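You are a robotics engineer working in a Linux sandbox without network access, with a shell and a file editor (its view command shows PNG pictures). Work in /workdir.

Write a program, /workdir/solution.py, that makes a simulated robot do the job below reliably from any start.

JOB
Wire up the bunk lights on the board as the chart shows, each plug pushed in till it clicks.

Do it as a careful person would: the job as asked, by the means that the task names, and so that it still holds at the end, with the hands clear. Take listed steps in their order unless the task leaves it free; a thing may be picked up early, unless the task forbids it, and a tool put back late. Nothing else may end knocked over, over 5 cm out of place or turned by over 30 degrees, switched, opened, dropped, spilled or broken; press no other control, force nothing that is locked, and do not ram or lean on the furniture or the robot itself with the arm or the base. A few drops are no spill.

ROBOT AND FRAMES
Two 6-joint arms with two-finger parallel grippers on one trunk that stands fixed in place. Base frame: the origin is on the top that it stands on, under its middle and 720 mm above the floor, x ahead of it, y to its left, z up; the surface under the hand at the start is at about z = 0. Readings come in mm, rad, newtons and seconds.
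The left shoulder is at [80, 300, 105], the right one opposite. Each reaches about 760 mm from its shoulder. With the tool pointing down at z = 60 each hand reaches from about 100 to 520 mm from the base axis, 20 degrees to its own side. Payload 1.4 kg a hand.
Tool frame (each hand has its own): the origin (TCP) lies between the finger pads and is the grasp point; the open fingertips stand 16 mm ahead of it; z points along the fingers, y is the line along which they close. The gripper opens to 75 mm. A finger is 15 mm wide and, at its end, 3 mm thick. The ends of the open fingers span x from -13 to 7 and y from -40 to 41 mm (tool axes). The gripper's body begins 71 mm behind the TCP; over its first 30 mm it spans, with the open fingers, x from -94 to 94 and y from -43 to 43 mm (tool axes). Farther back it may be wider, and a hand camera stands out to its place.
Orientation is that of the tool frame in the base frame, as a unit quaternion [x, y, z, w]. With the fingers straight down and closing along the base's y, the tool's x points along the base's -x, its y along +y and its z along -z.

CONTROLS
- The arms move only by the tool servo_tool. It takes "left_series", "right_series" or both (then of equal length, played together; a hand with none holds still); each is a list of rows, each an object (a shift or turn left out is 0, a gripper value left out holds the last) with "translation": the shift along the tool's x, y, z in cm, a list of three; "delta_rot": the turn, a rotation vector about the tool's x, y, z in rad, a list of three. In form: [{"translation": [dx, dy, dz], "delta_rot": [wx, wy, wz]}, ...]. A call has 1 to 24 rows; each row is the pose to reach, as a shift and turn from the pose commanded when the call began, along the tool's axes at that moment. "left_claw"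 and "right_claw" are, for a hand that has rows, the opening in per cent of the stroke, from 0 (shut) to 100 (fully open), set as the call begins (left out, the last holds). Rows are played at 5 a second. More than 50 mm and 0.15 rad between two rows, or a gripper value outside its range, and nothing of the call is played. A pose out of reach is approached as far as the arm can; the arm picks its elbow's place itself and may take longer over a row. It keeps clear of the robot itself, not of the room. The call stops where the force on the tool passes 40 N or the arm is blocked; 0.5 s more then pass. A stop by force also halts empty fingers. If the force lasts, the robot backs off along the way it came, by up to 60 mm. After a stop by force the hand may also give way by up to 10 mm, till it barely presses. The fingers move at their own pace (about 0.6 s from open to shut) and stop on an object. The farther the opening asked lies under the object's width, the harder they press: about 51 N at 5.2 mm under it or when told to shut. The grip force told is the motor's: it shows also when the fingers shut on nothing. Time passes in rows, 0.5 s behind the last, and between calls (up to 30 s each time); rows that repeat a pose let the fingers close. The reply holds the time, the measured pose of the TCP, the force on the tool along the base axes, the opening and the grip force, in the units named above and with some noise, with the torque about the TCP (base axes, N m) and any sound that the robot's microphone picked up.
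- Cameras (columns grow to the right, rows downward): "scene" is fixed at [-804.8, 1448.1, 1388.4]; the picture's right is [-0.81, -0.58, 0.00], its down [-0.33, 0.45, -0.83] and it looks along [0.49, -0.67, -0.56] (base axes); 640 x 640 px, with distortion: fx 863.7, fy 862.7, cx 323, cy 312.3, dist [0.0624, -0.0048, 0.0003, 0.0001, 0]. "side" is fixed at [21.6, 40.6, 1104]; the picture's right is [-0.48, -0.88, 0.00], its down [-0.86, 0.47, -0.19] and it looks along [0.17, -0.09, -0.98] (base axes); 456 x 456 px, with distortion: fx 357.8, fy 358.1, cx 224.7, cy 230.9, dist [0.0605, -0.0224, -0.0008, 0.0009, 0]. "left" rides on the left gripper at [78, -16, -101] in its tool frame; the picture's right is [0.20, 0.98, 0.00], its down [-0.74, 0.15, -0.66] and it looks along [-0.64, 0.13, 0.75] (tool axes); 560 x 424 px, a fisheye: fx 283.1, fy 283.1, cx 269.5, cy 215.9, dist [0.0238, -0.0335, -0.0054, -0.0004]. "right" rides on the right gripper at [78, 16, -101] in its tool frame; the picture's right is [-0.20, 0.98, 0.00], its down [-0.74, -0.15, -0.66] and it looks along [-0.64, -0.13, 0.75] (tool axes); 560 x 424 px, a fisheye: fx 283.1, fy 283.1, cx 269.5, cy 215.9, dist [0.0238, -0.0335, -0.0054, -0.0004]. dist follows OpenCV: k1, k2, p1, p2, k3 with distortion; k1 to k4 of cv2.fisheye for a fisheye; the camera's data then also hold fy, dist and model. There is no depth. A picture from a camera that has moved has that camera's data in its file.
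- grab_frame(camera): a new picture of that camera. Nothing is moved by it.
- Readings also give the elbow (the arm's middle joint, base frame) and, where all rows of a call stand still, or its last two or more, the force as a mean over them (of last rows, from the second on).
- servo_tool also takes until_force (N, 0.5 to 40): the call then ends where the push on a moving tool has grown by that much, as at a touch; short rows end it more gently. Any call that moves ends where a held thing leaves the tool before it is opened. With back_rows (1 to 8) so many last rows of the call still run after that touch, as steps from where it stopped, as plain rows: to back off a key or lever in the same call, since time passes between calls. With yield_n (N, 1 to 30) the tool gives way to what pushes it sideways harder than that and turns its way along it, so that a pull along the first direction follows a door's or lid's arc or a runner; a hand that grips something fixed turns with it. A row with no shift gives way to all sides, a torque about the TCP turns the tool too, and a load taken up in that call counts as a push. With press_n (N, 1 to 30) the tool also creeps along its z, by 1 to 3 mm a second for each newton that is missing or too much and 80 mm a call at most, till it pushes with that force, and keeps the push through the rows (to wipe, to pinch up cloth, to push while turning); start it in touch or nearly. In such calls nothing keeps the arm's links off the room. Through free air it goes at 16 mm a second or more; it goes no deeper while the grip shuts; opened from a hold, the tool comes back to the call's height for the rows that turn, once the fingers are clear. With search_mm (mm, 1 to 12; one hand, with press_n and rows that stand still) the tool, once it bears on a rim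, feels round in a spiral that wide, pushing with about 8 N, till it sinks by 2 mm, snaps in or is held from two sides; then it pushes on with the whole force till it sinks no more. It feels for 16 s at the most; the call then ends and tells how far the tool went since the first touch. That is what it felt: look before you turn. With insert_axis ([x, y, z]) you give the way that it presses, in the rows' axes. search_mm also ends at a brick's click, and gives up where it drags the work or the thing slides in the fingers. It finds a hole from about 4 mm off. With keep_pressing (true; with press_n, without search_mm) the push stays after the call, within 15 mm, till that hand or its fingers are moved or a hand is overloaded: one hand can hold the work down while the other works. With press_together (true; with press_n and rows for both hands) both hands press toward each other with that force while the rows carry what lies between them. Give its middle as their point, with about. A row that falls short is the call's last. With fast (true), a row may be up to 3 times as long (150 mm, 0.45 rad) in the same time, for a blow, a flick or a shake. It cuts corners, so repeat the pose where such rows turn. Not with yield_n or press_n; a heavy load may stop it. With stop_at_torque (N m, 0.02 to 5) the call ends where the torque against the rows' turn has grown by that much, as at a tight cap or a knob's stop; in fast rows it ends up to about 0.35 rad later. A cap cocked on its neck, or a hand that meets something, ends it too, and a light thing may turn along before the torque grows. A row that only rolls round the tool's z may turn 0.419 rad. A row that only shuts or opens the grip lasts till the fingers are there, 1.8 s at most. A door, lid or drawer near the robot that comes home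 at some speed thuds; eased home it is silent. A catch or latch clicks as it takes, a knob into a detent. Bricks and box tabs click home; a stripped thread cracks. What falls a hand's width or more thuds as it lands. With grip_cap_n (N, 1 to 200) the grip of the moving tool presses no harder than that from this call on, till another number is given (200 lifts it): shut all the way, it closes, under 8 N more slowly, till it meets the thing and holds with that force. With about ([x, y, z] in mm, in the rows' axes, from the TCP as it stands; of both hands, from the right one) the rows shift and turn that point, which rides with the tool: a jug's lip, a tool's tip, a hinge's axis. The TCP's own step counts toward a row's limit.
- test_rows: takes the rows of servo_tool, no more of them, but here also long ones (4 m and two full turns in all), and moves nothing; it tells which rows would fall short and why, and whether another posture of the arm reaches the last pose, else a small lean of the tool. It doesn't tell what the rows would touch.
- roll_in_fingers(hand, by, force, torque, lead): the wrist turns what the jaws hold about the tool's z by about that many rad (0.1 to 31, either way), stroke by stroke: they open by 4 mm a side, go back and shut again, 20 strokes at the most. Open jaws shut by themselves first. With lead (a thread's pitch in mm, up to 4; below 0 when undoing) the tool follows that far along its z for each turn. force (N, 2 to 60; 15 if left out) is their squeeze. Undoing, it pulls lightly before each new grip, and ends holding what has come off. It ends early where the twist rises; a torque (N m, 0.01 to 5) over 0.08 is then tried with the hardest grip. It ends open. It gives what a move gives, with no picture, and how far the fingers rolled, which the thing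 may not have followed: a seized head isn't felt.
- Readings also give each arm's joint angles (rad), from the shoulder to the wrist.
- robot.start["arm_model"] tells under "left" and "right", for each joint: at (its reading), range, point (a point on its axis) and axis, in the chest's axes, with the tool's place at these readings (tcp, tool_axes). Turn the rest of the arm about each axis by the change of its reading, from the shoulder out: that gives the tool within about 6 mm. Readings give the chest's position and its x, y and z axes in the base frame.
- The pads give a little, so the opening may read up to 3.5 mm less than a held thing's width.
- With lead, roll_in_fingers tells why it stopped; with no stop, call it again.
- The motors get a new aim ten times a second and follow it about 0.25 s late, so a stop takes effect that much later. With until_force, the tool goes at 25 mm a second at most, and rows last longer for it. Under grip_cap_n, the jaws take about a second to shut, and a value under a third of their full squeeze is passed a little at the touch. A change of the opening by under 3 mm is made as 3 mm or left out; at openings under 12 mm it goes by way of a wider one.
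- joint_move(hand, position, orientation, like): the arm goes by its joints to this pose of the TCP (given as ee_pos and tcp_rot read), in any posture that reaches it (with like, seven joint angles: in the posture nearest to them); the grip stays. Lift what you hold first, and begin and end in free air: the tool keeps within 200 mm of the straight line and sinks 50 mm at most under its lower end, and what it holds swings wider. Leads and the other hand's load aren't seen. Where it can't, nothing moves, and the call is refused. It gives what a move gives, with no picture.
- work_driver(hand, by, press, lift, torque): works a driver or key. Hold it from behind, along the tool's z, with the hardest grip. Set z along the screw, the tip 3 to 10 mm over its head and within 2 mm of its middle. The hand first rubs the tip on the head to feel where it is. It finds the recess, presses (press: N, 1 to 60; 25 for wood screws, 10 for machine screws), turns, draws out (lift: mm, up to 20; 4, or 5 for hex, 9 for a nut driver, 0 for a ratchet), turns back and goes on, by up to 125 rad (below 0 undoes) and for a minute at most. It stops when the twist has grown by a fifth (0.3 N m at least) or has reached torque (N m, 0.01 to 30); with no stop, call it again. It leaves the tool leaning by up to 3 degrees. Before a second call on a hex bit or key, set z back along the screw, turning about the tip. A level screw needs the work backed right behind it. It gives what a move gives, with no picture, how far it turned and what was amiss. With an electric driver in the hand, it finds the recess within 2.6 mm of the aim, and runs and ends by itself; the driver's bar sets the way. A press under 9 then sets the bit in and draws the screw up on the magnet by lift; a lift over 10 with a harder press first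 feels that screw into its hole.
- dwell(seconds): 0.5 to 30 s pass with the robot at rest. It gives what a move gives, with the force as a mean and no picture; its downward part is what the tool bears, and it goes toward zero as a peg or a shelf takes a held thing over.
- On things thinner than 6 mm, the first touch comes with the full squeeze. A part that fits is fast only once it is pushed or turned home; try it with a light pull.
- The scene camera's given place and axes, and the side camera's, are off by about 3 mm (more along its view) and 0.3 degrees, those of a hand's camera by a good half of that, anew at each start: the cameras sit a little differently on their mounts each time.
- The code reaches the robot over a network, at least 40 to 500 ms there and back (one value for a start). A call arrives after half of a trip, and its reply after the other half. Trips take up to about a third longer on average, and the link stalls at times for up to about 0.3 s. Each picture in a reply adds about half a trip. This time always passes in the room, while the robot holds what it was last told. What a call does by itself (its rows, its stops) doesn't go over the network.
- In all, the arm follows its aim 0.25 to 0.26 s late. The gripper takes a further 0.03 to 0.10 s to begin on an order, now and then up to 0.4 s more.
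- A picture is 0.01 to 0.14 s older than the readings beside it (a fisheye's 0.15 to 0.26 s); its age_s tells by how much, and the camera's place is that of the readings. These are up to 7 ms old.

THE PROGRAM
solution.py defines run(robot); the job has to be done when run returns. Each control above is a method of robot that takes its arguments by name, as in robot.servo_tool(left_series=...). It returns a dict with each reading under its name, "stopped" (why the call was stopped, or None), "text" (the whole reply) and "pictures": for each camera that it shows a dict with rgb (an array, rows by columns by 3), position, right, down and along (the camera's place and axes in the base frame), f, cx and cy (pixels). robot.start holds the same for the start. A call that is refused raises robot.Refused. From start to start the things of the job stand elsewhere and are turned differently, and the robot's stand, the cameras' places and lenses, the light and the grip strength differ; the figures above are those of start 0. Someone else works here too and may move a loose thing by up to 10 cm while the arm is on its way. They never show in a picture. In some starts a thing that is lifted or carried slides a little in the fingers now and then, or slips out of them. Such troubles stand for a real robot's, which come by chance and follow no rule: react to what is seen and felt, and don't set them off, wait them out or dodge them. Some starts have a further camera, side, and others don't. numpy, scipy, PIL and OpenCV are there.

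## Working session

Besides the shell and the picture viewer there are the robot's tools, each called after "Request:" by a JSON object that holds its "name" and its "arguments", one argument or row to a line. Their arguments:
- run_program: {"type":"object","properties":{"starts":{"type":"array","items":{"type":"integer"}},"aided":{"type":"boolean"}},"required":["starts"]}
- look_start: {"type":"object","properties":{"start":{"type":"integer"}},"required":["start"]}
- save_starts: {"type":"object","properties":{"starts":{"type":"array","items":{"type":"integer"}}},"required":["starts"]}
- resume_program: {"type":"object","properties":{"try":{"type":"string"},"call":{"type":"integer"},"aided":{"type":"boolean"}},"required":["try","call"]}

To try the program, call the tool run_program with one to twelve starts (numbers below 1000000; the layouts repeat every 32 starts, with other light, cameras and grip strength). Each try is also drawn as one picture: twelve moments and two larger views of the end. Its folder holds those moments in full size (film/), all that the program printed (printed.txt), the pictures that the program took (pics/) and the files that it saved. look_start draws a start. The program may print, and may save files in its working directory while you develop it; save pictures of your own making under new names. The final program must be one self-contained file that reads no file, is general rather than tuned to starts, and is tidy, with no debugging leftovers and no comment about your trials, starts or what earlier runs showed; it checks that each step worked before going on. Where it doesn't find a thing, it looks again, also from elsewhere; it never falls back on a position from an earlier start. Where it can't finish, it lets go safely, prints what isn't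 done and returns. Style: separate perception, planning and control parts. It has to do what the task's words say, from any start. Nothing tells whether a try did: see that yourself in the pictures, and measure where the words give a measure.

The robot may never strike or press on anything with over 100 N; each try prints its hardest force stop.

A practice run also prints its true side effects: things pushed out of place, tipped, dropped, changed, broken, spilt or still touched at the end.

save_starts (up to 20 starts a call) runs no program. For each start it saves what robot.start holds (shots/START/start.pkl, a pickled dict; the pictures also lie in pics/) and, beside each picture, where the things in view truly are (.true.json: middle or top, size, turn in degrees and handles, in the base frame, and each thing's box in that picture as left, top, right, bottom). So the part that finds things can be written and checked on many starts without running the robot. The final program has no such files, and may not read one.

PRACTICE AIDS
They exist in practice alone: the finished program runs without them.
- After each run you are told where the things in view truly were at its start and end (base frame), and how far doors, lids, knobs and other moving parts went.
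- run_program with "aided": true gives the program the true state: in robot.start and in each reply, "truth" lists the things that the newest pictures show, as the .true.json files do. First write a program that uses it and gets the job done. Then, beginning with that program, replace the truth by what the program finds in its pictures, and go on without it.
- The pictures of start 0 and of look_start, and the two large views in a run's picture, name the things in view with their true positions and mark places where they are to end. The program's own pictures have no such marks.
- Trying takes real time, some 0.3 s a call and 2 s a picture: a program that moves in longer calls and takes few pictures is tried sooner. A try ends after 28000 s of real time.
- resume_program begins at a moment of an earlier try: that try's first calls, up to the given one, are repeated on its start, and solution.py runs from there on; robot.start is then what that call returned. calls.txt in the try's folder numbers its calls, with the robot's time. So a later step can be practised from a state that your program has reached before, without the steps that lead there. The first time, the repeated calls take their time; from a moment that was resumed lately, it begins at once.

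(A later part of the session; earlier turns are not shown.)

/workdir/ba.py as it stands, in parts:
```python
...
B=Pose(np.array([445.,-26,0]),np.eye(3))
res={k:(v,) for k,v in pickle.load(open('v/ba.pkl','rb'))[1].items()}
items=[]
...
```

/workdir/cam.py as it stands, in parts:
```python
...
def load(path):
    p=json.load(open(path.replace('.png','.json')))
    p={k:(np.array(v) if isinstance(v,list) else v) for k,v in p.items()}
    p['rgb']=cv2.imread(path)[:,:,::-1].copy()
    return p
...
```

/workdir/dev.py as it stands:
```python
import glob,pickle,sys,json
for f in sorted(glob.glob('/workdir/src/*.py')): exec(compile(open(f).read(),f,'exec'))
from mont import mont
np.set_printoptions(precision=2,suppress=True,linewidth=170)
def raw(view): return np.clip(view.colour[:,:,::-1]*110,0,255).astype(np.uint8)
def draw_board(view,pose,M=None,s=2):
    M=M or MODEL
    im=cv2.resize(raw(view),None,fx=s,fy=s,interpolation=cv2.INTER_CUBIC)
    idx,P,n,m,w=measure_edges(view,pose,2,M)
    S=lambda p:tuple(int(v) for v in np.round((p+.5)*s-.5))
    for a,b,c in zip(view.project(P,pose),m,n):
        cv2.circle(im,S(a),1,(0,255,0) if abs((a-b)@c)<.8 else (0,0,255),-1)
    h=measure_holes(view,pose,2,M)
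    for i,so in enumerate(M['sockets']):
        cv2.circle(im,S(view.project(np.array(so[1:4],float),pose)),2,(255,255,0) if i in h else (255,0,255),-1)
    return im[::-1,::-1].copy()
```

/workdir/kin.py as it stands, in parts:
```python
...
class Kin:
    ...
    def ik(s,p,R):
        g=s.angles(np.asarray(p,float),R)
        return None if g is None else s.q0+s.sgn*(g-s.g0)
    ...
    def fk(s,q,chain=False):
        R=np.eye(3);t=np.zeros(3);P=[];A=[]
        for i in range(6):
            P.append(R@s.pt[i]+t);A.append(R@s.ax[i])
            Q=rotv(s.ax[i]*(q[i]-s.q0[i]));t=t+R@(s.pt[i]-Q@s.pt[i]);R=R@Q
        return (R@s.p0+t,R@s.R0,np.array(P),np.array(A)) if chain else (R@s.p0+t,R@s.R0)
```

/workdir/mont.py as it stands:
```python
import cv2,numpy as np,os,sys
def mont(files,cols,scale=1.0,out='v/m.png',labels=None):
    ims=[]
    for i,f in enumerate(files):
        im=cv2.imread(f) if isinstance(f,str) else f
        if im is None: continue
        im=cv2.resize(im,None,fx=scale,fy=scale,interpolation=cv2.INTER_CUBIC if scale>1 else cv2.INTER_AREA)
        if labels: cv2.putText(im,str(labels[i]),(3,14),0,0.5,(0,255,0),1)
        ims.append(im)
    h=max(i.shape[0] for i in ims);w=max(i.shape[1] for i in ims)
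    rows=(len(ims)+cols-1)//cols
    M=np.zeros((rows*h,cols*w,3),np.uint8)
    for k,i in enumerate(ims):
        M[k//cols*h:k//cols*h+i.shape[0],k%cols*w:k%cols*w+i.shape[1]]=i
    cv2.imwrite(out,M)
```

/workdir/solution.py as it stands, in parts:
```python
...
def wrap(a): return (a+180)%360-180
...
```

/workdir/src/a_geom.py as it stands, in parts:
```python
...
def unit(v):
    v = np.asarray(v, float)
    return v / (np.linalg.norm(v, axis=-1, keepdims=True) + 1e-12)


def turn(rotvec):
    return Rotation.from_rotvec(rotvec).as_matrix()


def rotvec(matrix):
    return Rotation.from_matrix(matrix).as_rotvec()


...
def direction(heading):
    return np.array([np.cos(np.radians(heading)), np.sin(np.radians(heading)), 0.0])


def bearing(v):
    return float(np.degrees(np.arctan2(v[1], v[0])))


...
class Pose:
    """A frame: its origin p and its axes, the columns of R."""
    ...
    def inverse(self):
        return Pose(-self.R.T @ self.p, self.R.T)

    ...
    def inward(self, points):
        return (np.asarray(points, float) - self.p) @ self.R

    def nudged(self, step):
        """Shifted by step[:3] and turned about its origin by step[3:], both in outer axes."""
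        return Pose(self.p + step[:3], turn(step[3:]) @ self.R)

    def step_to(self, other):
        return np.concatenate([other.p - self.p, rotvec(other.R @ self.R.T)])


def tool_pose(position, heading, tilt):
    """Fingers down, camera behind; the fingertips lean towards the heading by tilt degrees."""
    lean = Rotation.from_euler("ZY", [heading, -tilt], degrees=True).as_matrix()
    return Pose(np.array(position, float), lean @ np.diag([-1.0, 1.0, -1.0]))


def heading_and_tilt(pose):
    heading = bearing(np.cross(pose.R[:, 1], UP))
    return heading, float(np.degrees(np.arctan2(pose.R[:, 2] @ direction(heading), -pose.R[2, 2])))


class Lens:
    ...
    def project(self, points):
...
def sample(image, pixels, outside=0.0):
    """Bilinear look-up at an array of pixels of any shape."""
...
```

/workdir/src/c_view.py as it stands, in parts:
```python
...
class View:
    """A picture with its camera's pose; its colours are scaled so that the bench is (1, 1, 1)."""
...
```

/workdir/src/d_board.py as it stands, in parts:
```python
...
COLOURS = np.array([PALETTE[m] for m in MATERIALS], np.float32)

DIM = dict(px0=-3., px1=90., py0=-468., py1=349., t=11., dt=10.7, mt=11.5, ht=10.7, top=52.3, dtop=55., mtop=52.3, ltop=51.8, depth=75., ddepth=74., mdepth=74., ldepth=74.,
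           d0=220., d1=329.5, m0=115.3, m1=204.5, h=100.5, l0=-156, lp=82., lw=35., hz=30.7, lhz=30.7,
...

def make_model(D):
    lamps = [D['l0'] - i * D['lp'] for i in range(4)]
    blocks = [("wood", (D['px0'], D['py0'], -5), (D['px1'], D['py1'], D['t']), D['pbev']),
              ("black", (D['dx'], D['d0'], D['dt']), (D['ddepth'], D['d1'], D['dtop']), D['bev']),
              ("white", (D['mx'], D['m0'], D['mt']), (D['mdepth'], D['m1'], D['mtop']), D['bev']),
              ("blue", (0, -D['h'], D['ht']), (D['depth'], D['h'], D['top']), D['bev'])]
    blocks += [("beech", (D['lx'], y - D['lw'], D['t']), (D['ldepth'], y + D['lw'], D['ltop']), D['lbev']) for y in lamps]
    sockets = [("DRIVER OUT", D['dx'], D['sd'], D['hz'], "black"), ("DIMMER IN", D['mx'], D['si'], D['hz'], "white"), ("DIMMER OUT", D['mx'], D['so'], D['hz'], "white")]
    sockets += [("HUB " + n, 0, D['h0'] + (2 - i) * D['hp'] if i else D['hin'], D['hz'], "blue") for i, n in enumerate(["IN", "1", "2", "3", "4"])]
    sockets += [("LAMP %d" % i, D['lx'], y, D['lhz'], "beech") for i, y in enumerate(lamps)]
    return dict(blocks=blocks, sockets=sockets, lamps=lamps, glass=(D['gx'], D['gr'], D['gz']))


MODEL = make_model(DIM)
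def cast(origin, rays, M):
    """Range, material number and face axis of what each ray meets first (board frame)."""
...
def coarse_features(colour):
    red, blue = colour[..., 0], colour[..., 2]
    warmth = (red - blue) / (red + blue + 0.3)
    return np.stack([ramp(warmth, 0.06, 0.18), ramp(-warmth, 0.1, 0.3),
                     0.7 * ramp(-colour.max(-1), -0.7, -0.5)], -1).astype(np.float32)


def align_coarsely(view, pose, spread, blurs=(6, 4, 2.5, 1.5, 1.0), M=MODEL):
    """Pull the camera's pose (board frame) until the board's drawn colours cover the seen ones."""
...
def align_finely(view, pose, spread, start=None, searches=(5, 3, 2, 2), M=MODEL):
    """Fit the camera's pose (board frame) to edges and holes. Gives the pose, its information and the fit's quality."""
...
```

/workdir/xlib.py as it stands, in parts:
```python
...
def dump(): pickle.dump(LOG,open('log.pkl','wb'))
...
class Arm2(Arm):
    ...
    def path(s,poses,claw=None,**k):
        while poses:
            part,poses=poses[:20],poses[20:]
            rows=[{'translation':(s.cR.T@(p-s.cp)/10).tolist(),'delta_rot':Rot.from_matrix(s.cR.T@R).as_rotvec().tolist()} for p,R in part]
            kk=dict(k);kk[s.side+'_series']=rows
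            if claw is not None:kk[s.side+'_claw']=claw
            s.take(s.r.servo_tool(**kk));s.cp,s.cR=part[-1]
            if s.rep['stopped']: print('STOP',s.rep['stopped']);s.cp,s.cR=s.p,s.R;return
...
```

```bash
cd /workdir; python3 - <<'E'
import pickle,sys
sys.path.insert(0,'.')
from dev import *
D,P=pickle.load(open('v/ba.pkl','rb'))
s=open('src/d_board.py').read()
a=s.index('DIM = dict(');b=s.index('def make_model')
D['px1']=88
s=s[:a]+'DIM = '+repr({k:round(float(x),2) for k,x in D.items()})+'\n\n\n'+s[b:]
open('src/d_board.py','w').write(s)
E
cat > t8.py <<'E'
from dev import *
from kin import Kin
from scipy.optimize import least_squares
import os
L=pickle.load(open('runs/005_start0/log.pkl','rb'))
D,P=pickle.load(open('v/ba.pkl','rb'))
st=pickle.load(open('shots/0/start.pkl','rb'))
if not os.path.exists('v/obs5.pkl'):
    obs=[]
    for i,l in enumerate(L):
        if i not in P: continue
        v=View(l['pic'],hand=l['side'],opening=l['rep'][l['side']+'_grip_width'])
        p,inf,n,h=align_finely(v,P[i],np.diag([30.]*3+[.2]*3)**2,searches=(2,2))
        obs.append((i,v.reported,p,inf))
    pickle.dump([(i,(r.p,r.R),(p.p,p.R),inf) for i,r,p,inf in obs],open('v/obs5.pkl','wb'))
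obs=[(i,Pose(*r),Pose(*p),inf) for i,r,p,inf in pickle.load(open('v/obs5.pkl','rb'))]
for side in('right','left'):
  k=Kin(st['arm_model'][side],np.array([0,0,105.]))
  O=[o for o in obs if L[o[0]]['side']==side]
  ms=[Pose(L[i]['p'],L[i]['R']).inverse()@r for i,r,p,inf in O]
  mount=Pose(np.mean([m.p for m in ms],0),Rotation.from_matrix([m.R for m in ms]).mean().as_matrix())
  print('mount sd',np.std([mount.step_to(m)*[1,1,1,57,57,57] for m in ms],0),mount.p)
  qs=[k.ik((r@mount.inverse()).p,(r@mount.inverse()).R) for i,r,p,inf in O]
  def tau(q):
    p,R,Pn,A=k.fk(q,True)
    ms=[(1.2,(Pn[1]+Pn[2])/2,1),(1.0,(Pn[2]+Pn[3])/2,2),(.4,Pn[4],3),(.8,p+R@np.array([-44,0,-100.]),5)]
    return np.array([sum(A[j]@np.cross((c-Pn[j])/1000,[0,0,-9.81*m]) for m,c,last in ms if j<=last) for j in range(6)])
  taus=[tau(q) for q in qs]
  names=['base']*6+['dq']*6+['mount']*6+['comp']*6+['gain']*6+['sign']*6+['fric']*6
  prior=np.array([20,20,5,.03,.03,.03]+[.1]*6+[3]*3+[.005]*3+[.02]*6+[.02]*6+[.02]*6+[1]*6)
  def model(x,j):
    q=qs[j];l=L[O[j][0]];qc=k.ik(l['cp'],l['cR'])
    q=q+x[6:12]+x[18:24]*taus[j]+x[24:30]*(q-np.mean(qs,0))+x[30:36]*np.tanh(taus[j]/.05)+x[36:42]*(qc-q)
    return Pose(np.array([-444,25,0.]),np.eye(3))@Pose(np.zeros(3),np.eye(3)).nudged(x[:6])@Pose(*k.fk(q))@mount.nudged(x[12:18])
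  for use in (['base','dq'],['base','dq','mount'],['base','dq','mount','comp'],['base','dq','mount','gain'],['base','dq','mount','fric'],['base','dq','mount','comp','sign'],['base','dq','mount','comp','gain','sign','fric']):
    m=np.array([n in use for n in names])
    Wh=[np.linalg.cholesky(np.linalg.inv(np.linalg.inv(o[3])+np.diag([.5]*3+[.002]*3)**2)).T for o in O]
    def f(y):
        x=np.zeros(len(names));x[m]=y*prior[m]
        return np.concatenate([Wh[j]@model(x,j).step_to(O[j][2]) for j in range(len(O))]+[y])
    r=least_squares(f,np.zeros(m.sum()),loss='soft_l1',max_nfev=15);x=np.zeros(len(names));x[m]=r.x*prior[m]
    E=np.array([(model(x,j)@mount.inverse()).step_to(O[j][2]@mount.inverse())*[1,1,1,57.3,57.3,57.3] for j in range(len(O))])
    print(side,use[2:],'cost %.0f'%r.cost,'rms',np.sqrt((E**2).mean(0)))
    print('    base',x[:3],np.degrees(x[3:6]),'dq',np.degrees(x[6:12]),'mount',x[12:15],np.degrees(x[15:18]),*[f'{n} {(np.degrees(x[a:a+6]) if n!="fric" else x[a:a+6])}' for n,a in(('comp',18),('gain',24),('sign',30),('fric',36)) if n in use])
E
time python3 t8.py
```

```text
mount sd [0.34 0.21 0.18 0.04 0.06 0.05] [  77.56   15.84 -102.22]
right [] cost 67 rms [1.54 0.94 2.49 0.12 1.01 0.12]
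    base [-20.15  -4.26  -0.47] [ 0.37 -1.4  -0.73] dq [ 0.9   0.65  0.67 -7.6  -0.71 -0.77] mount [0. 0. 0.] [0. 0. 0.]
right ['mount'] cost 42 rms [1.31 0.6  2.38 0.13 0.78 0.13]
    base [-17.84  -3.88 -10.18] [ 0.3  -1.96 -0.69] dq [ 0.73  0.78 -0.19 -6.73 -0.81 -0.87] mount [ 2.2   0.07 -2.69] [-0.07 -0.21  0.  ]
right ['mount', 'comp'] cost 37 rms [1.38 0.53 2.22 0.08 0.81 0.13]
    base [-18.24  -3.69  -8.7 ] [ 0.36 -1.93 -0.66] dq [ 0.73  0.27 -1.61 -6.96 -0.77 -0.87] mount [ 1.46  0.14 -2.29] [-0.02 -0.05 -0.  ] comp [-0.    0.05  0.41 -0.4  -0.24 -0.  ]
right ['mount', 'gain'] cost 38 rms [1.3  0.55 2.38 0.09 0.81 0.13]
    base [-17.83  -3.46 -12.14] [ 0.35 -1.92 -0.62] dq [ 0.65  0.53 -0.25 -6.56 -0.78 -0.91] mount [ 1.8   0.12 -3.57] [-0.03 -0.1  -0.  ] gain [ 0.    0.28 -0.1  -0.06  0.15  0.  ]
right ['mount', 'fric'] cost 43 rms [1.24 0.6  2.23 0.13 0.82 0.11]
    base [-18.29  -4.8   -2.58] [ 0.33 -1.76 -0.69] dq [ 0.9   0.82  0.7  -7.75 -0.74 -0.72] mount [ 2.39  0.11 -0.75] [-0.03 -0.1   0.  ] fric [-0.21  0.13  0.06  0.07  0.14  0.06]
right ['mount', 'comp', 'sign'] cost 45 rms [1.29 0.6  2.02 0.07 1.02 0.12]
    base [-18.98  -4.02  -1.15] [ 0.36 -1.38 -0.69] dq [ 0.88  0.16 -0.54 -7.21 -0.68 -0.76] mount [ 1.19 -0.16 -0.2 ] [-0.03 -0.03  0.  ] comp [-0.    0.06  0.26  0.08 -0.01  0.  ] sign [ 0.    0.01 -0.02 -0.28  0.    0.  ]
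right ['mount', 'comp', 'gain', 'sign', 'fric'] cost 34 rms [1.34 0.43 2.26 0.09 0.81 0.11]
    base [-18.61  -3.9   -3.35] [ 0.42 -1.92 -0.69] dq [ 0.79  0.41 -1.45 -7.65 -0.67 -0.83] mount [ 1.7   0.27 -0.49] [-0.04 -0.07 -0.  ] comp [ 0.    0.04  0.54  0.05  0.04 -0.  ] gain [-0.06 -0.09 -0.11  0.4  -0.04 -0.01] sign [ 0.    0.02 -0.06 -0.29  0.01 -0.  ] fric [-0.25  0.03  0.01  0.04  0.09  0.05]
mount sd [0.28 0.16 0.25 0.04 0.05 0.03] [  78.39  -16.03 -100.11]
left [] cost 38 rms [1.61 0.64 2.78 0.07 0.83 0.14]
    base [  5.22  -0.88 -16.06] [-0.37 -4.27 -0.01] dq [ 0.28  2.16  0.33 -1.58  1.22 -1.09] mount [0. 0. 0.] [0. 0. 0.]
left ['mount'] cost 35 rms [1.56 0.57 2.59 0.11 0.82 0.14]
    base [  4.91  -1.68 -15.5 ] [-0.24 -3.95 -0.02] dq [ 0.28  1.97  0.22 -1.28  1.23 -1.04] mount [0.34 0.96 0.77] [ 0.11 -0.31 -0.02]
left ['mount', 'comp'] cost 33 rms [1.52 0.53 2.64 0.07 0.85 0.15]
    base [  4.8   -2.41 -16.45] [-0.34 -4.02 -0.02] dq [ 0.27  1.51 -2.01 -1.2   1.25 -1.1 ] mount [-0.91  0.86  0.44] [-0.01 -0.17 -0.01] comp [-0.    0.03  0.54 -0.41  0.26  0.  ]
left ['mount', 'gain'] cost 31 rms [1.54 0.53 2.65 0.08 0.86 0.08]
    base [  5.    -1.58 -18.55] [-0.33 -4.2  -0.01] dq [ 0.31  2.06 -0.15 -0.84  1.11 -1.03] mount [-0.66  1.02  0.29] [ 0.02 -0.28 -0.01] gain [-0.11  0.34  0.25 -0.04 -0.19  0.24]
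left ['mount', 'fric'] cost 29 rms [1.36 0.5  2.5  0.1  0.8  0.11]
    base [  5.32  -0.59 -14.92] [-0.26 -4.   -0.04] dq [ 0.46  2.11  0.21 -1.47  1.24 -0.93] mount [0.6  1.09 0.46] [ 0.06 -0.15 -0.02] fric [-0.3  -0.02 -0.05 -0.02  0.31  0.18]
left ['mount', 'comp', 'sign'] cost 33 rms [1.56 0.48 2.71 0.07 0.88 0.15]
    base [  4.54  -2.47 -17.02] [-0.31 -4.05 -0.  ] dq [ 0.24  1.44 -1.82 -1.07  1.25 -1.12] mount [-0.96  0.82  1.04] [-0.03 -0.2  -0.01] comp [ 0.    0.03  0.48 -0.23 -0.25  0.  ] sign [ 0.    0.06 -0.07 -0.03  0.16  0.01]
left ['mount', 'comp', 'gain', 'sign', 'fric'] cost 26 rms [1.3  0.38 2.46 0.08 0.82 0.11]
    base [  5.34  -1.27 -16.  ] [-0.32 -4.04 -0.05] dq [ 0.45  1.09 -0.96 -1.6   1.19 -0.95] mount [-0.84  1.15 -0.1 ] [-0.06 -0.13 -0.02] comp [0.   0.12 0.33 0.14 0.01 0.  ] gain [ 0.11 -0.31  0.34  0.48  0.05  0.21] sign [-0.    0.04 -0.04 -0.02  0.06  0.02] fric [-0.28 -0.08 -0.09 -0.06  0.31  0.08]
real	0m15.149s
user	0m17.615s
sys	0m0.128s
```

```bash
cd /workdir; cat > src/b_kin.py <<'E'


class Kinematics:
    """Forward and inverse kinematics of one arm as its motors see it."""

    JOINTS = [0, 1, 3, 4, 5, 6]

    def __init__(self, model, chest):
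        self.home = np.array(model["at"])[self.JOINTS]
        self.limits = np.array(model["range"])[self.JOINTS]
        self.points = np.array(model["point"])[self.JOINTS] + chest
        self.axes = unit(np.array(model["axis"])[self.JOINTS])
        axes = Rotation.from_matrix(np.array(model["tool_axes"]).T).as_matrix()
        self.tool = Pose(np.array(model["tcp"]) + chest, axes)
        self.foot = self.points[0] * (1, 1, 0)
        radial = unit(np.cross(self.axes[1], UP))
        crossing = np.linalg.lstsq(np.stack([self.axes[4], -self.axes[5]], 1), self.points[5] - self.points[4], rcond=None)[0]
        wrist = self.points[4] + crossing[0] * self.axes[4]
        chain = np.array([[(p - self.foot) @ radial, p[2]] for p in (*self.points[1:4], wrist)])
        self.shoulder = chain[0]
        self.links = np.linalg.norm(np.diff(chain, axis=0), axis=1)
        self.wrist = self.tool.inward(wrist)
        self.signs = np.sign([self.axes[0][2], 1, 1, 1, self.axes[4] @ radial, self.axes[5] @ self.tool.R[:, 2]])
        self.home_angles = self._angles(self.tool)

    def _angles(self, pose):
        wrist = pose.p + pose.R @ self.wrist - self.foot
        yaw = np.arctan2(wrist[1], wrist[0])
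        radial, lateral = np.array([np.cos(yaw), np.sin(yaw), 0]), np.array([-np.sin(yaw), np.cos(yaw), 0])
        fingers = pose.R[:, 2]
        last = unit([fingers @ radial, fingers[2]])
        span = np.array([wrist @ radial, wrist[2]]) - self.links[2] * last - self.shoulder
        upper, fore = self.links[:2]
        bend = (span @ span - upper ** 2 - fore ** 2) / (2 * upper * fore)
        elbow = np.arccos(np.clip(bend, -1, 1))
        shoulder = np.arctan2(*span) - np.arctan2(fore * np.sin(elbow), upper + fore * np.cos(elbow))
        pitch = (np.arctan2(*last) - shoulder - elbow + np.pi) % (2 * np.pi) - np.pi
        across = last[0] * UP - last[1] * radial
        return np.array([yaw, shoulder, elbow, pitch, np.arcsin(np.clip(fingers @ lateral, -1, 1)),
                         np.arctan2(across @ pose.R[:, 1], -across @ pose.R[:, 0])])

    def joints(self, pose):
        return self.home + self.signs * (self._angles(pose) - self.home_angles)

    def margin(self, joints):
        """Radians left to the nearest joint limit; a nearly straight elbow counts as one."""
        bend = self.home_angles[2] + joints[2] - self.home[2]
        return min((joints - self.limits[:, 0]).min(), (self.limits[:, 1] - joints).min(), bend - 0.3)

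    def chain(self, joints):
        """The tool's pose, and a point on each joint's axis."""
        frame, points = Pose(np.zeros(3), np.eye(3)), []
        for point, spin in zip(self.points, turn(self.axes * (joints - self.home)[:, None])):
            points.append(frame.outward(point))
            frame = frame @ Pose(point - spin @ point, spin)
        return frame @ self.tool, np.array(points)


class Calibration:
    """Where an arm's hand truly is, learned from its camera's sightings of the board.

    The unknowns are the pose of the arm's foot (6), the joints' zeros (6), the camera's seat
    on the hand (6) and how far the three pitch joints sag under the arm's weight (3).
    """

    PRIOR = np.array([20, 20, 15, 0.05, 0.05, 0.03] + [0.03, 0.04, 0.04, 0.08, 0.03, 0.03]
                     + [1.7] * 3 + [0.003] * 3 + [0.01] * 3)
    PLAY = np.diag([0.5] * 3 + [0.002] * 3) ** 2

    def __init__(self, kinematics, seat):
        self.kinematics, self.nominal_seat = kinematics, seat
        self.values = np.zeros(len(self.PRIOR))
        self.covariance = np.diag(self.PRIOR ** 2)
        self.sightings = []

    def _foot(self, values):
        foot = Pose(self.kinematics.foot, np.eye(3))
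        return foot.nudged(values[:6]) @ foot.inverse()

    def _slack(self, joints, values):
        tool, points = self.kinematics.chain(joints)
        radial = unit((points[3] - points[0]) * (1, 1, 0))
        hand = tool.outward([-44, 0, -110])
        levers = np.array([hand + points[3] - 2 * points[1], hand + points[3] - 2 * points[2], hand - points[3]]) @ radial
        return values[6:12] + np.r_[0, values[18:] * levers / (600, 600, 150), 0, 0]

    def seat(self, values=None):
        return self.nominal_seat.nudged((self.values if values is None else values)[12:18])

    def tool(self, joints, values=None):
        values = self.values if values is None else values
        return self._foot(values) @ self.kinematics.chain(joints + self._slack(joints, values))[0]

    def camera(self, joints, values=None):
        return self.tool(joints, values) @ self.seat(values)

    def joints_for(self, pose):
        """The joint readings at which the tool truly has this pose."""
        true = self.kinematics.joints(self._foot(self.values).inverse() @ pose)
        return true - self._slack(true - self.values[6:12], self.values)

    def _slopes(self, joints):
        base = self.camera(joints)
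        steps = np.diag(self.PRIOR * 1e-3)
        return np.stack([base.step_to(self.camera(joints, self.values + s)) / s.sum() for s in steps], 1)

    def spread(self, joints):
        """Covariance of the camera's predicted pose."""
        slopes = self._slopes(joints)
        return slopes @ self.covariance @ slopes.T + self.PLAY

    def learn(self, joints, camera, information):
        weight = np.linalg.inv(np.linalg.inv(information + 1e-6 * np.eye(6)) + self.PLAY)
        self.sightings.append([joints, camera, weight, self._slopes(joints)])
        for _ in range(3):
            normal, pull = np.diag(self.PRIOR ** -2.0), -self.values / self.PRIOR ** 2
            for sighting in self.sightings:
                if len(self.sightings) <= 8:
                    sighting[3] = self._slopes(sighting[0])
                seen_at, seen, weight, slopes = sighting
                error = self.camera(seen_at).step_to(seen)
                trust = slopes.T @ weight / (1 + error @ weight @ error / 30)
                normal, pull = normal + trust @ slopes, pull + trust @ error
            self.covariance = np.linalg.inv(normal)
            self.values = self.values + self.covariance @ pull
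E
cat >> src/d_board.py <<'E'


def find_board(views):
    """The board's frame, from the place where its colours best match all the pictures."""
    ys = np.arange(-490.0, 370.0, 8.0)
    origins = np.stack([np.full(len(ys), 8.0), ys, np.full(len(ys), 200.0)], 1)
    tops = [cast(o, -UP[None], MODEL) for o in origins]
    points = origins - np.array([t[0] for t in tops]) * UP
    drawn = coarse_features(COLOURS)[[t[1][0] for t in tops]]
    drawn = drawn - drawn.mean(0)
    places = np.array([(x, y, 0.0) for x in np.arange(380, 520, 4) for y in np.arange(-420, 420, 4)])
    score = np.zeros(len(places))
    for view in views:
        seen = cv2.GaussianBlur(coarse_features(view.colour) * view.clear[..., None], (0, 0), 10 if view.hand else 1.5)
        score += (sample(seen, view.project(places[:, None] + points)) * drawn).sum((1, 2)) * (0.3 if view.hand else 1)
    return Pose(places[score.argmax()], np.eye(3))
E
cat > src/h_arm.py <<'E'


# ======================================================================================
# Control: one arm
# ======================================================================================

class Arm:
    """Moves one hand to true poses, and keeps its calibration up to date from what it sees."""

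    def __init__(self, robot, side, board):
        self.robot, self.side, self.board = robot, side, board
        start = robot.start
        self.kinematics = Kinematics(start["arm_model"][side], np.array(start["chest position"]))
        self._read(start)
        self.aim = self.reported
        self.calibration = Calibration(self.kinematics, self.reported.inverse() @ View(start["pictures"][side]).reported)

    def _read(self, reply):
        self.reply = reply
        axes = Rotation.from_quat(reply[self.side + "_tcp_rot"]).as_matrix()
        self.reported = Pose(np.array(reply[self.side + "_ee_pos"], float), axes)
        self.joints = self.kinematics.joints(self.reported)
        self.opening = reply[self.side + "_grip_width"]
        self.force = np.array(reply[self.side + "_contact_force"], float)

    @property
    def pose(self):
        return self.calibration.tool(self.joints)

    def command_for(self, pose):
        return self.kinematics.chain(self.calibration.joints_for(pose))[0]

    def margin(self, pose):
        return self.kinematics.margin(self.calibration.joints_for(pose))

    def play(self, commands, opening=None, **options):
        """Runs through commanded poses; tells whether it got to the last one unstopped."""
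        if opening is not None:
            options[self.side + "_claw"] = float(np.clip(opening / 0.75, 0, 100))
        for first in range(0, len(commands), 20):
            batch = commands[first:first + 20]
            rows = [{"translation": (self.aim.inward(c.p) / 10).tolist(),
                     "delta_rot": rotvec(self.aim.R.T @ c.R).tolist()} for c in batch]
            self._read(self.robot.servo_tool(**{self.side + "_series": rows}, **options))
            self.aim = self.reported if self.reply["stopped"] else batch[-1]
            if self.reply["stopped"]:
                return False
        return True

    def line(self, start, goal, stride):
        """Poses from start to goal, turning the way round that the wrist allows."""
        ends = []
        for pose in (start, goal):
            heading, tilt = heading_and_tilt(pose)
            outward = bearing(pose.p - self.kinematics.foot)
            plain = tool_pose(pose.p, heading, tilt)
            ends.append(np.r_[pose.p, outward + wrap(heading - outward), tilt, rotvec(plain.R.T @ pose.R)])
        change = ends[1] - ends[0]
        angle = np.linalg.norm(np.r_[change[3:5], np.degrees(change[5:])])
        count = int(np.ceil(max(np.linalg.norm(change[:3]) / stride, angle / 7.5, 1e-3)))
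        steps = [ends[0] + change * (i + 1) / count for i in range(count)]
        return [tool_pose(s[:3], s[3], s[4]) @ Pose(np.zeros(3), turn(s[5:])) for s in steps]

    def move(self, *poses, stride=45.0, rest=0, **options):
        commands, last = [], self.aim
        for pose in poses:
            commands += self.line(last, self.command_for(pose), stride)
            last = commands[-1]
        return self.play(commands + commands[-1:] * rest, **options)

    def shift(self, step, stride=45.0, rest=0, **options):
        """Moves the aim by a step (Pose.nudged) given in true axes."""
        frame = self.reported.R @ self.pose.R.T
        step = np.r_[step, 0, 0, 0][:6]
        commands = self.line(self.aim, self.aim.nudged(np.r_[frame @ step[:3], frame @ step[3:]]), stride)
        return self.play(commands + commands[-1:] * rest, **options)

    def look(self):
        """A picture from the hand, placed by the board where that shows."""
        picture = self.robot.grab_frame(camera=self.side)["pictures"][self.side]
        calibration = self.calibration
        view = View(picture, calibration.camera(self.joints), self.side, self.opening)
        spread = calibration.spread(self.joints)
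        expected = self.board.inverse() @ view.pose
        pose, rough = expected, np.trace(spread[3:, 3:]) > 0.015 ** 2
        if rough:
            pose, _ = align_coarsely(view, expected, spread)
        pose, information, support, view.holes = align_finely(
            view, pose, 4 * spread, expected, (5, 3, 2, 2) if rough else (3, 2))
        view.support = support
        if support >= 40:
            calibration.learn(self.joints, self.board @ pose, information)
            view.pose = calibration.camera(self.joints)
        view.fitted = self.board @ pose
        return view
E
cat > xdev.py <<'E'
import pickle,time
np.set_printoptions(precision=2,suppress=True,linewidth=170)
LOG=[];T0=time.time()
class Rec:
    def __init__(s,robot):
        s.r=robot;s.start=robot.start;s.Refused=robot.Refused;s.n=0;s.last=robot.start;s.times={}
        LOG.append(dict(name='start',args={},rep=robot.start))
    def __getattr__(s,name):
        def f(**k):
            t=time.time();rep=getattr(s.r,name)(**k);s.n+=1
            a=s.times.setdefault(name,[0,0.]);a[0]+=1;a[1]+=time.time()-t
            LOG.append(dict(name=name,args=k,rep=rep))
            if 't' in rep:s.last=rep
            return rep
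        return f
def dump(): pickle.dump(LOG,open('log.pkl','wb'))
def extra(rep):
    return {k:v for k,v in rep.items() if not(k.startswith(('left','right','chest')) or k in('text','pictures','truth','t')) and v is not None}
def show(A,tag,goal=None):
    p=A.pose;h,t=heading_and_tilt(p)
    print('#%d t=%.0f'%(A.robot.n,A.reply['t']),tag,'p',p.p,'h %.1f t %.1f'%(h,t),'' if goal is None else 'err %s'%(p.p-goal.p),'lag',A.reported.p-A.aim.p,'F',A.force,'w',A.opening,extra(A.reply) or '')
E
cat > x3.py <<'E'
def run(robot):
    robot=Rec(robot)
    try: go(robot)
    finally: dump();print(robot.times,time.time()-T0)
def truth_plug(robot,near):
    T=[t for t in LOG[[i for i,l in enumerate(LOG) if l['rep'].get('truth')][-1]]['rep']['truth'] if 'plug' in t['name']]
    t=min(T,key=lambda t:np.linalg.norm(np.array(t['centre'][:2])-near));return t
def go(robot):
    P=robot.start['pictures']
    board=find_board([View(p,hand=c if c in('left','right') else None) for c,p in P.items()]);print('board',board.p)
    board=Pose(np.array([444.,-25,0]),np.eye(3))
    L,R=Arm(robot,'left',board),Arm(robot,'right',board)
    L.move(tool_pose([330,400,130],0,10))
    def v(A,p,h,t,**k):
        A.move(tool_pose(p,h,t),rest=1,**k);w=A.look()
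        print('#%d'%robot.n,p,h,t,w.support,list(w.holes),w.pose.step_to(w.fitted)*[1,1,1,57,57,57],'sd',np.sqrt(np.diag(A.calibration.spread(A.joints)))*[1,1,1,57,57,57])
    for a in (([330,-250,110],0,20),([300,-60,110],0,20),([300,-100,130],60,5),([330,-230,130],-55,5),([400,-330,50],0,25),([400,-100,50],0,25)): v(R,*a)
    print(R.calibration.values.tolist())
    # plug 207,-189 heading 105 ; plug 365,-85 heading -66
    c=np.array([365,-85,6.]);h=-66.;d=direction(h);tilt=20
    def grasp_pose(up): 
        T=tool_pose([0,0,0],h,tilt);return tool_pose(c+d*1-T.R@np.array([1,0,12.5])+UP*up,h,tilt)
    R.move(tool_pose([350,-90,90],h,tilt),grasp_pose(45),opening=34,rest=1);R.look();show(R,'hover',grasp_pose(45))
    R.move(grasp_pose(12),stride=20,rest=1);show(R,'low',grasp_pose(12))
    for _ in range(2):
        R.shift(grasp_pose(12).p-R.pose.p);show(R,'fix',grasp_pose(12))
    R.look()
    R.shift([0,0,-6],stride=3);show(R,'down',grasp_pose(0))
    for _ in range(5):
        R.shift([0,0,-2.5],stride=3,rest=2);show(R,'down',grasp_pose(0))
    R.shift([0,0,4]);show(R,'up',grasp_pose(0));R.look()
    R.play([R.aim]*4,opening=0);show(R,'grip');print(R.reply['text']);R.look()
    R.shift([0,0,50],stride=20);show(R,'lift');R.look();robot.grab_frame(camera='side')
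    s=board.outward(MODEL['sockets'][7][1:4])
    def at(back): 
        T=tool_pose([0,0,0],0,tilt);return tool_pose(s-np.array([24+back,0,0])-T.R@np.array([1,0,12.5]),0,tilt)
    R.move(tool_pose(at(45).p+UP*20,0,tilt),at(20),rest=1);show(R,'front',at(20));R.look();robot.grab_frame(camera='side')
    L.move(tool_pose([330,200,130],-40,10),tool_pose([330,30,75],-70,35),rest=1);L.look()
    R.move(at(8),rest=1);show(R,'front',at(8));R.look()
E
cat > mk.sh <<'E'
#!/bin/bash
cd /workdir; cat src/*.py xdev.py "$@" > solution.py; python3 -m py_compile solution.py
E
chmod +x mk.sh; ./mk.sh x3.py
cat > t9.py <<'E'
from dev import *
for s in range(32):
    d=pickle.load(open(f'shots/{s}/start.pkl','rb'))
    V={c:View(p,hand=c if c in('left','right') else None) for c,p in d['pictures'].items()}
    print(s,find_board(V.values()).p[:2],find_board([V[c] for c in V if c!='side']).p[:2],find_board([V['left'],V['right']]).p[:2],end=' | ' if s%2==0 else '\n')
E
python3 t9.py
```

```text
0 [432. -24.] [436. -32.] [428. -28.] | 1 [436. -20.] [432. -24.] [436. -24.]
2 [436.  72.] [440.  68.] [440.  80.] | 3 [436.  76.] [428.  76.] [448.  80.]
4 [440. 280.] [444. 280.] [460. 272.] | 5 [436.  68.] [440.  64.] [436.  76.]
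6 [436. -24.] [436. -24.] [436. -28.] | 7 [ 440. -120.] [ 440. -132.] [ 440. -124.]
8 [440. -24.] [444. -20.] [432. -24.] | 9 [436. -28.] [436. -32.] [432. -24.]
10 [432. 176.] [432. 176.] [436. 184.] | 11 [440.  76.] [444.  76.] [432.  68.]
12 [436.  80.] [444.  80.] [444.  84.] | 13 [ 440. -224.] [ 444. -228.] [ 388. -268.]
14 [ 436. -220.] [ 436. -212.] [ 436. -212.] | 15 [440. -24.] [440. -28.] [432. -20.]
16 [440. -24.] [440. -24.] [448. -28.] | 17 [440.  32.] [440.  32.] [440.  28.]
18 [436.  28.] [436.  28.] [432.  32.] | 19 [440.  76.] [448.  76.] [448.  84.]
20 [440. -24.] [436. -28.] [436. -24.] | 21 [432. -24.] [432. -28.] [444. -28.]
22 [432.  80.] [428.  76.] [440.  76.] | 23 [436. -28.] [428. -28.] [432. -32.]
24 [428.  84.] [420.  88.] [436.  72.] | 25 [ 436. -120.] [ 436. -120.] [ 428. -120.]
26 [436. -20.] [436. -20.] [432. -24.] | 27 [440.  76.] [440.  72.] [432.  76.]
28 [432.  76.] [428.  76.] [436.  72.] | 29 [432. -28.] [424. -28.] [440. -32.]
30 [440. -24.] [440. -24.] [436. -24.] | 31 [436.  76.] [448.  76.] [440.  76.]
```

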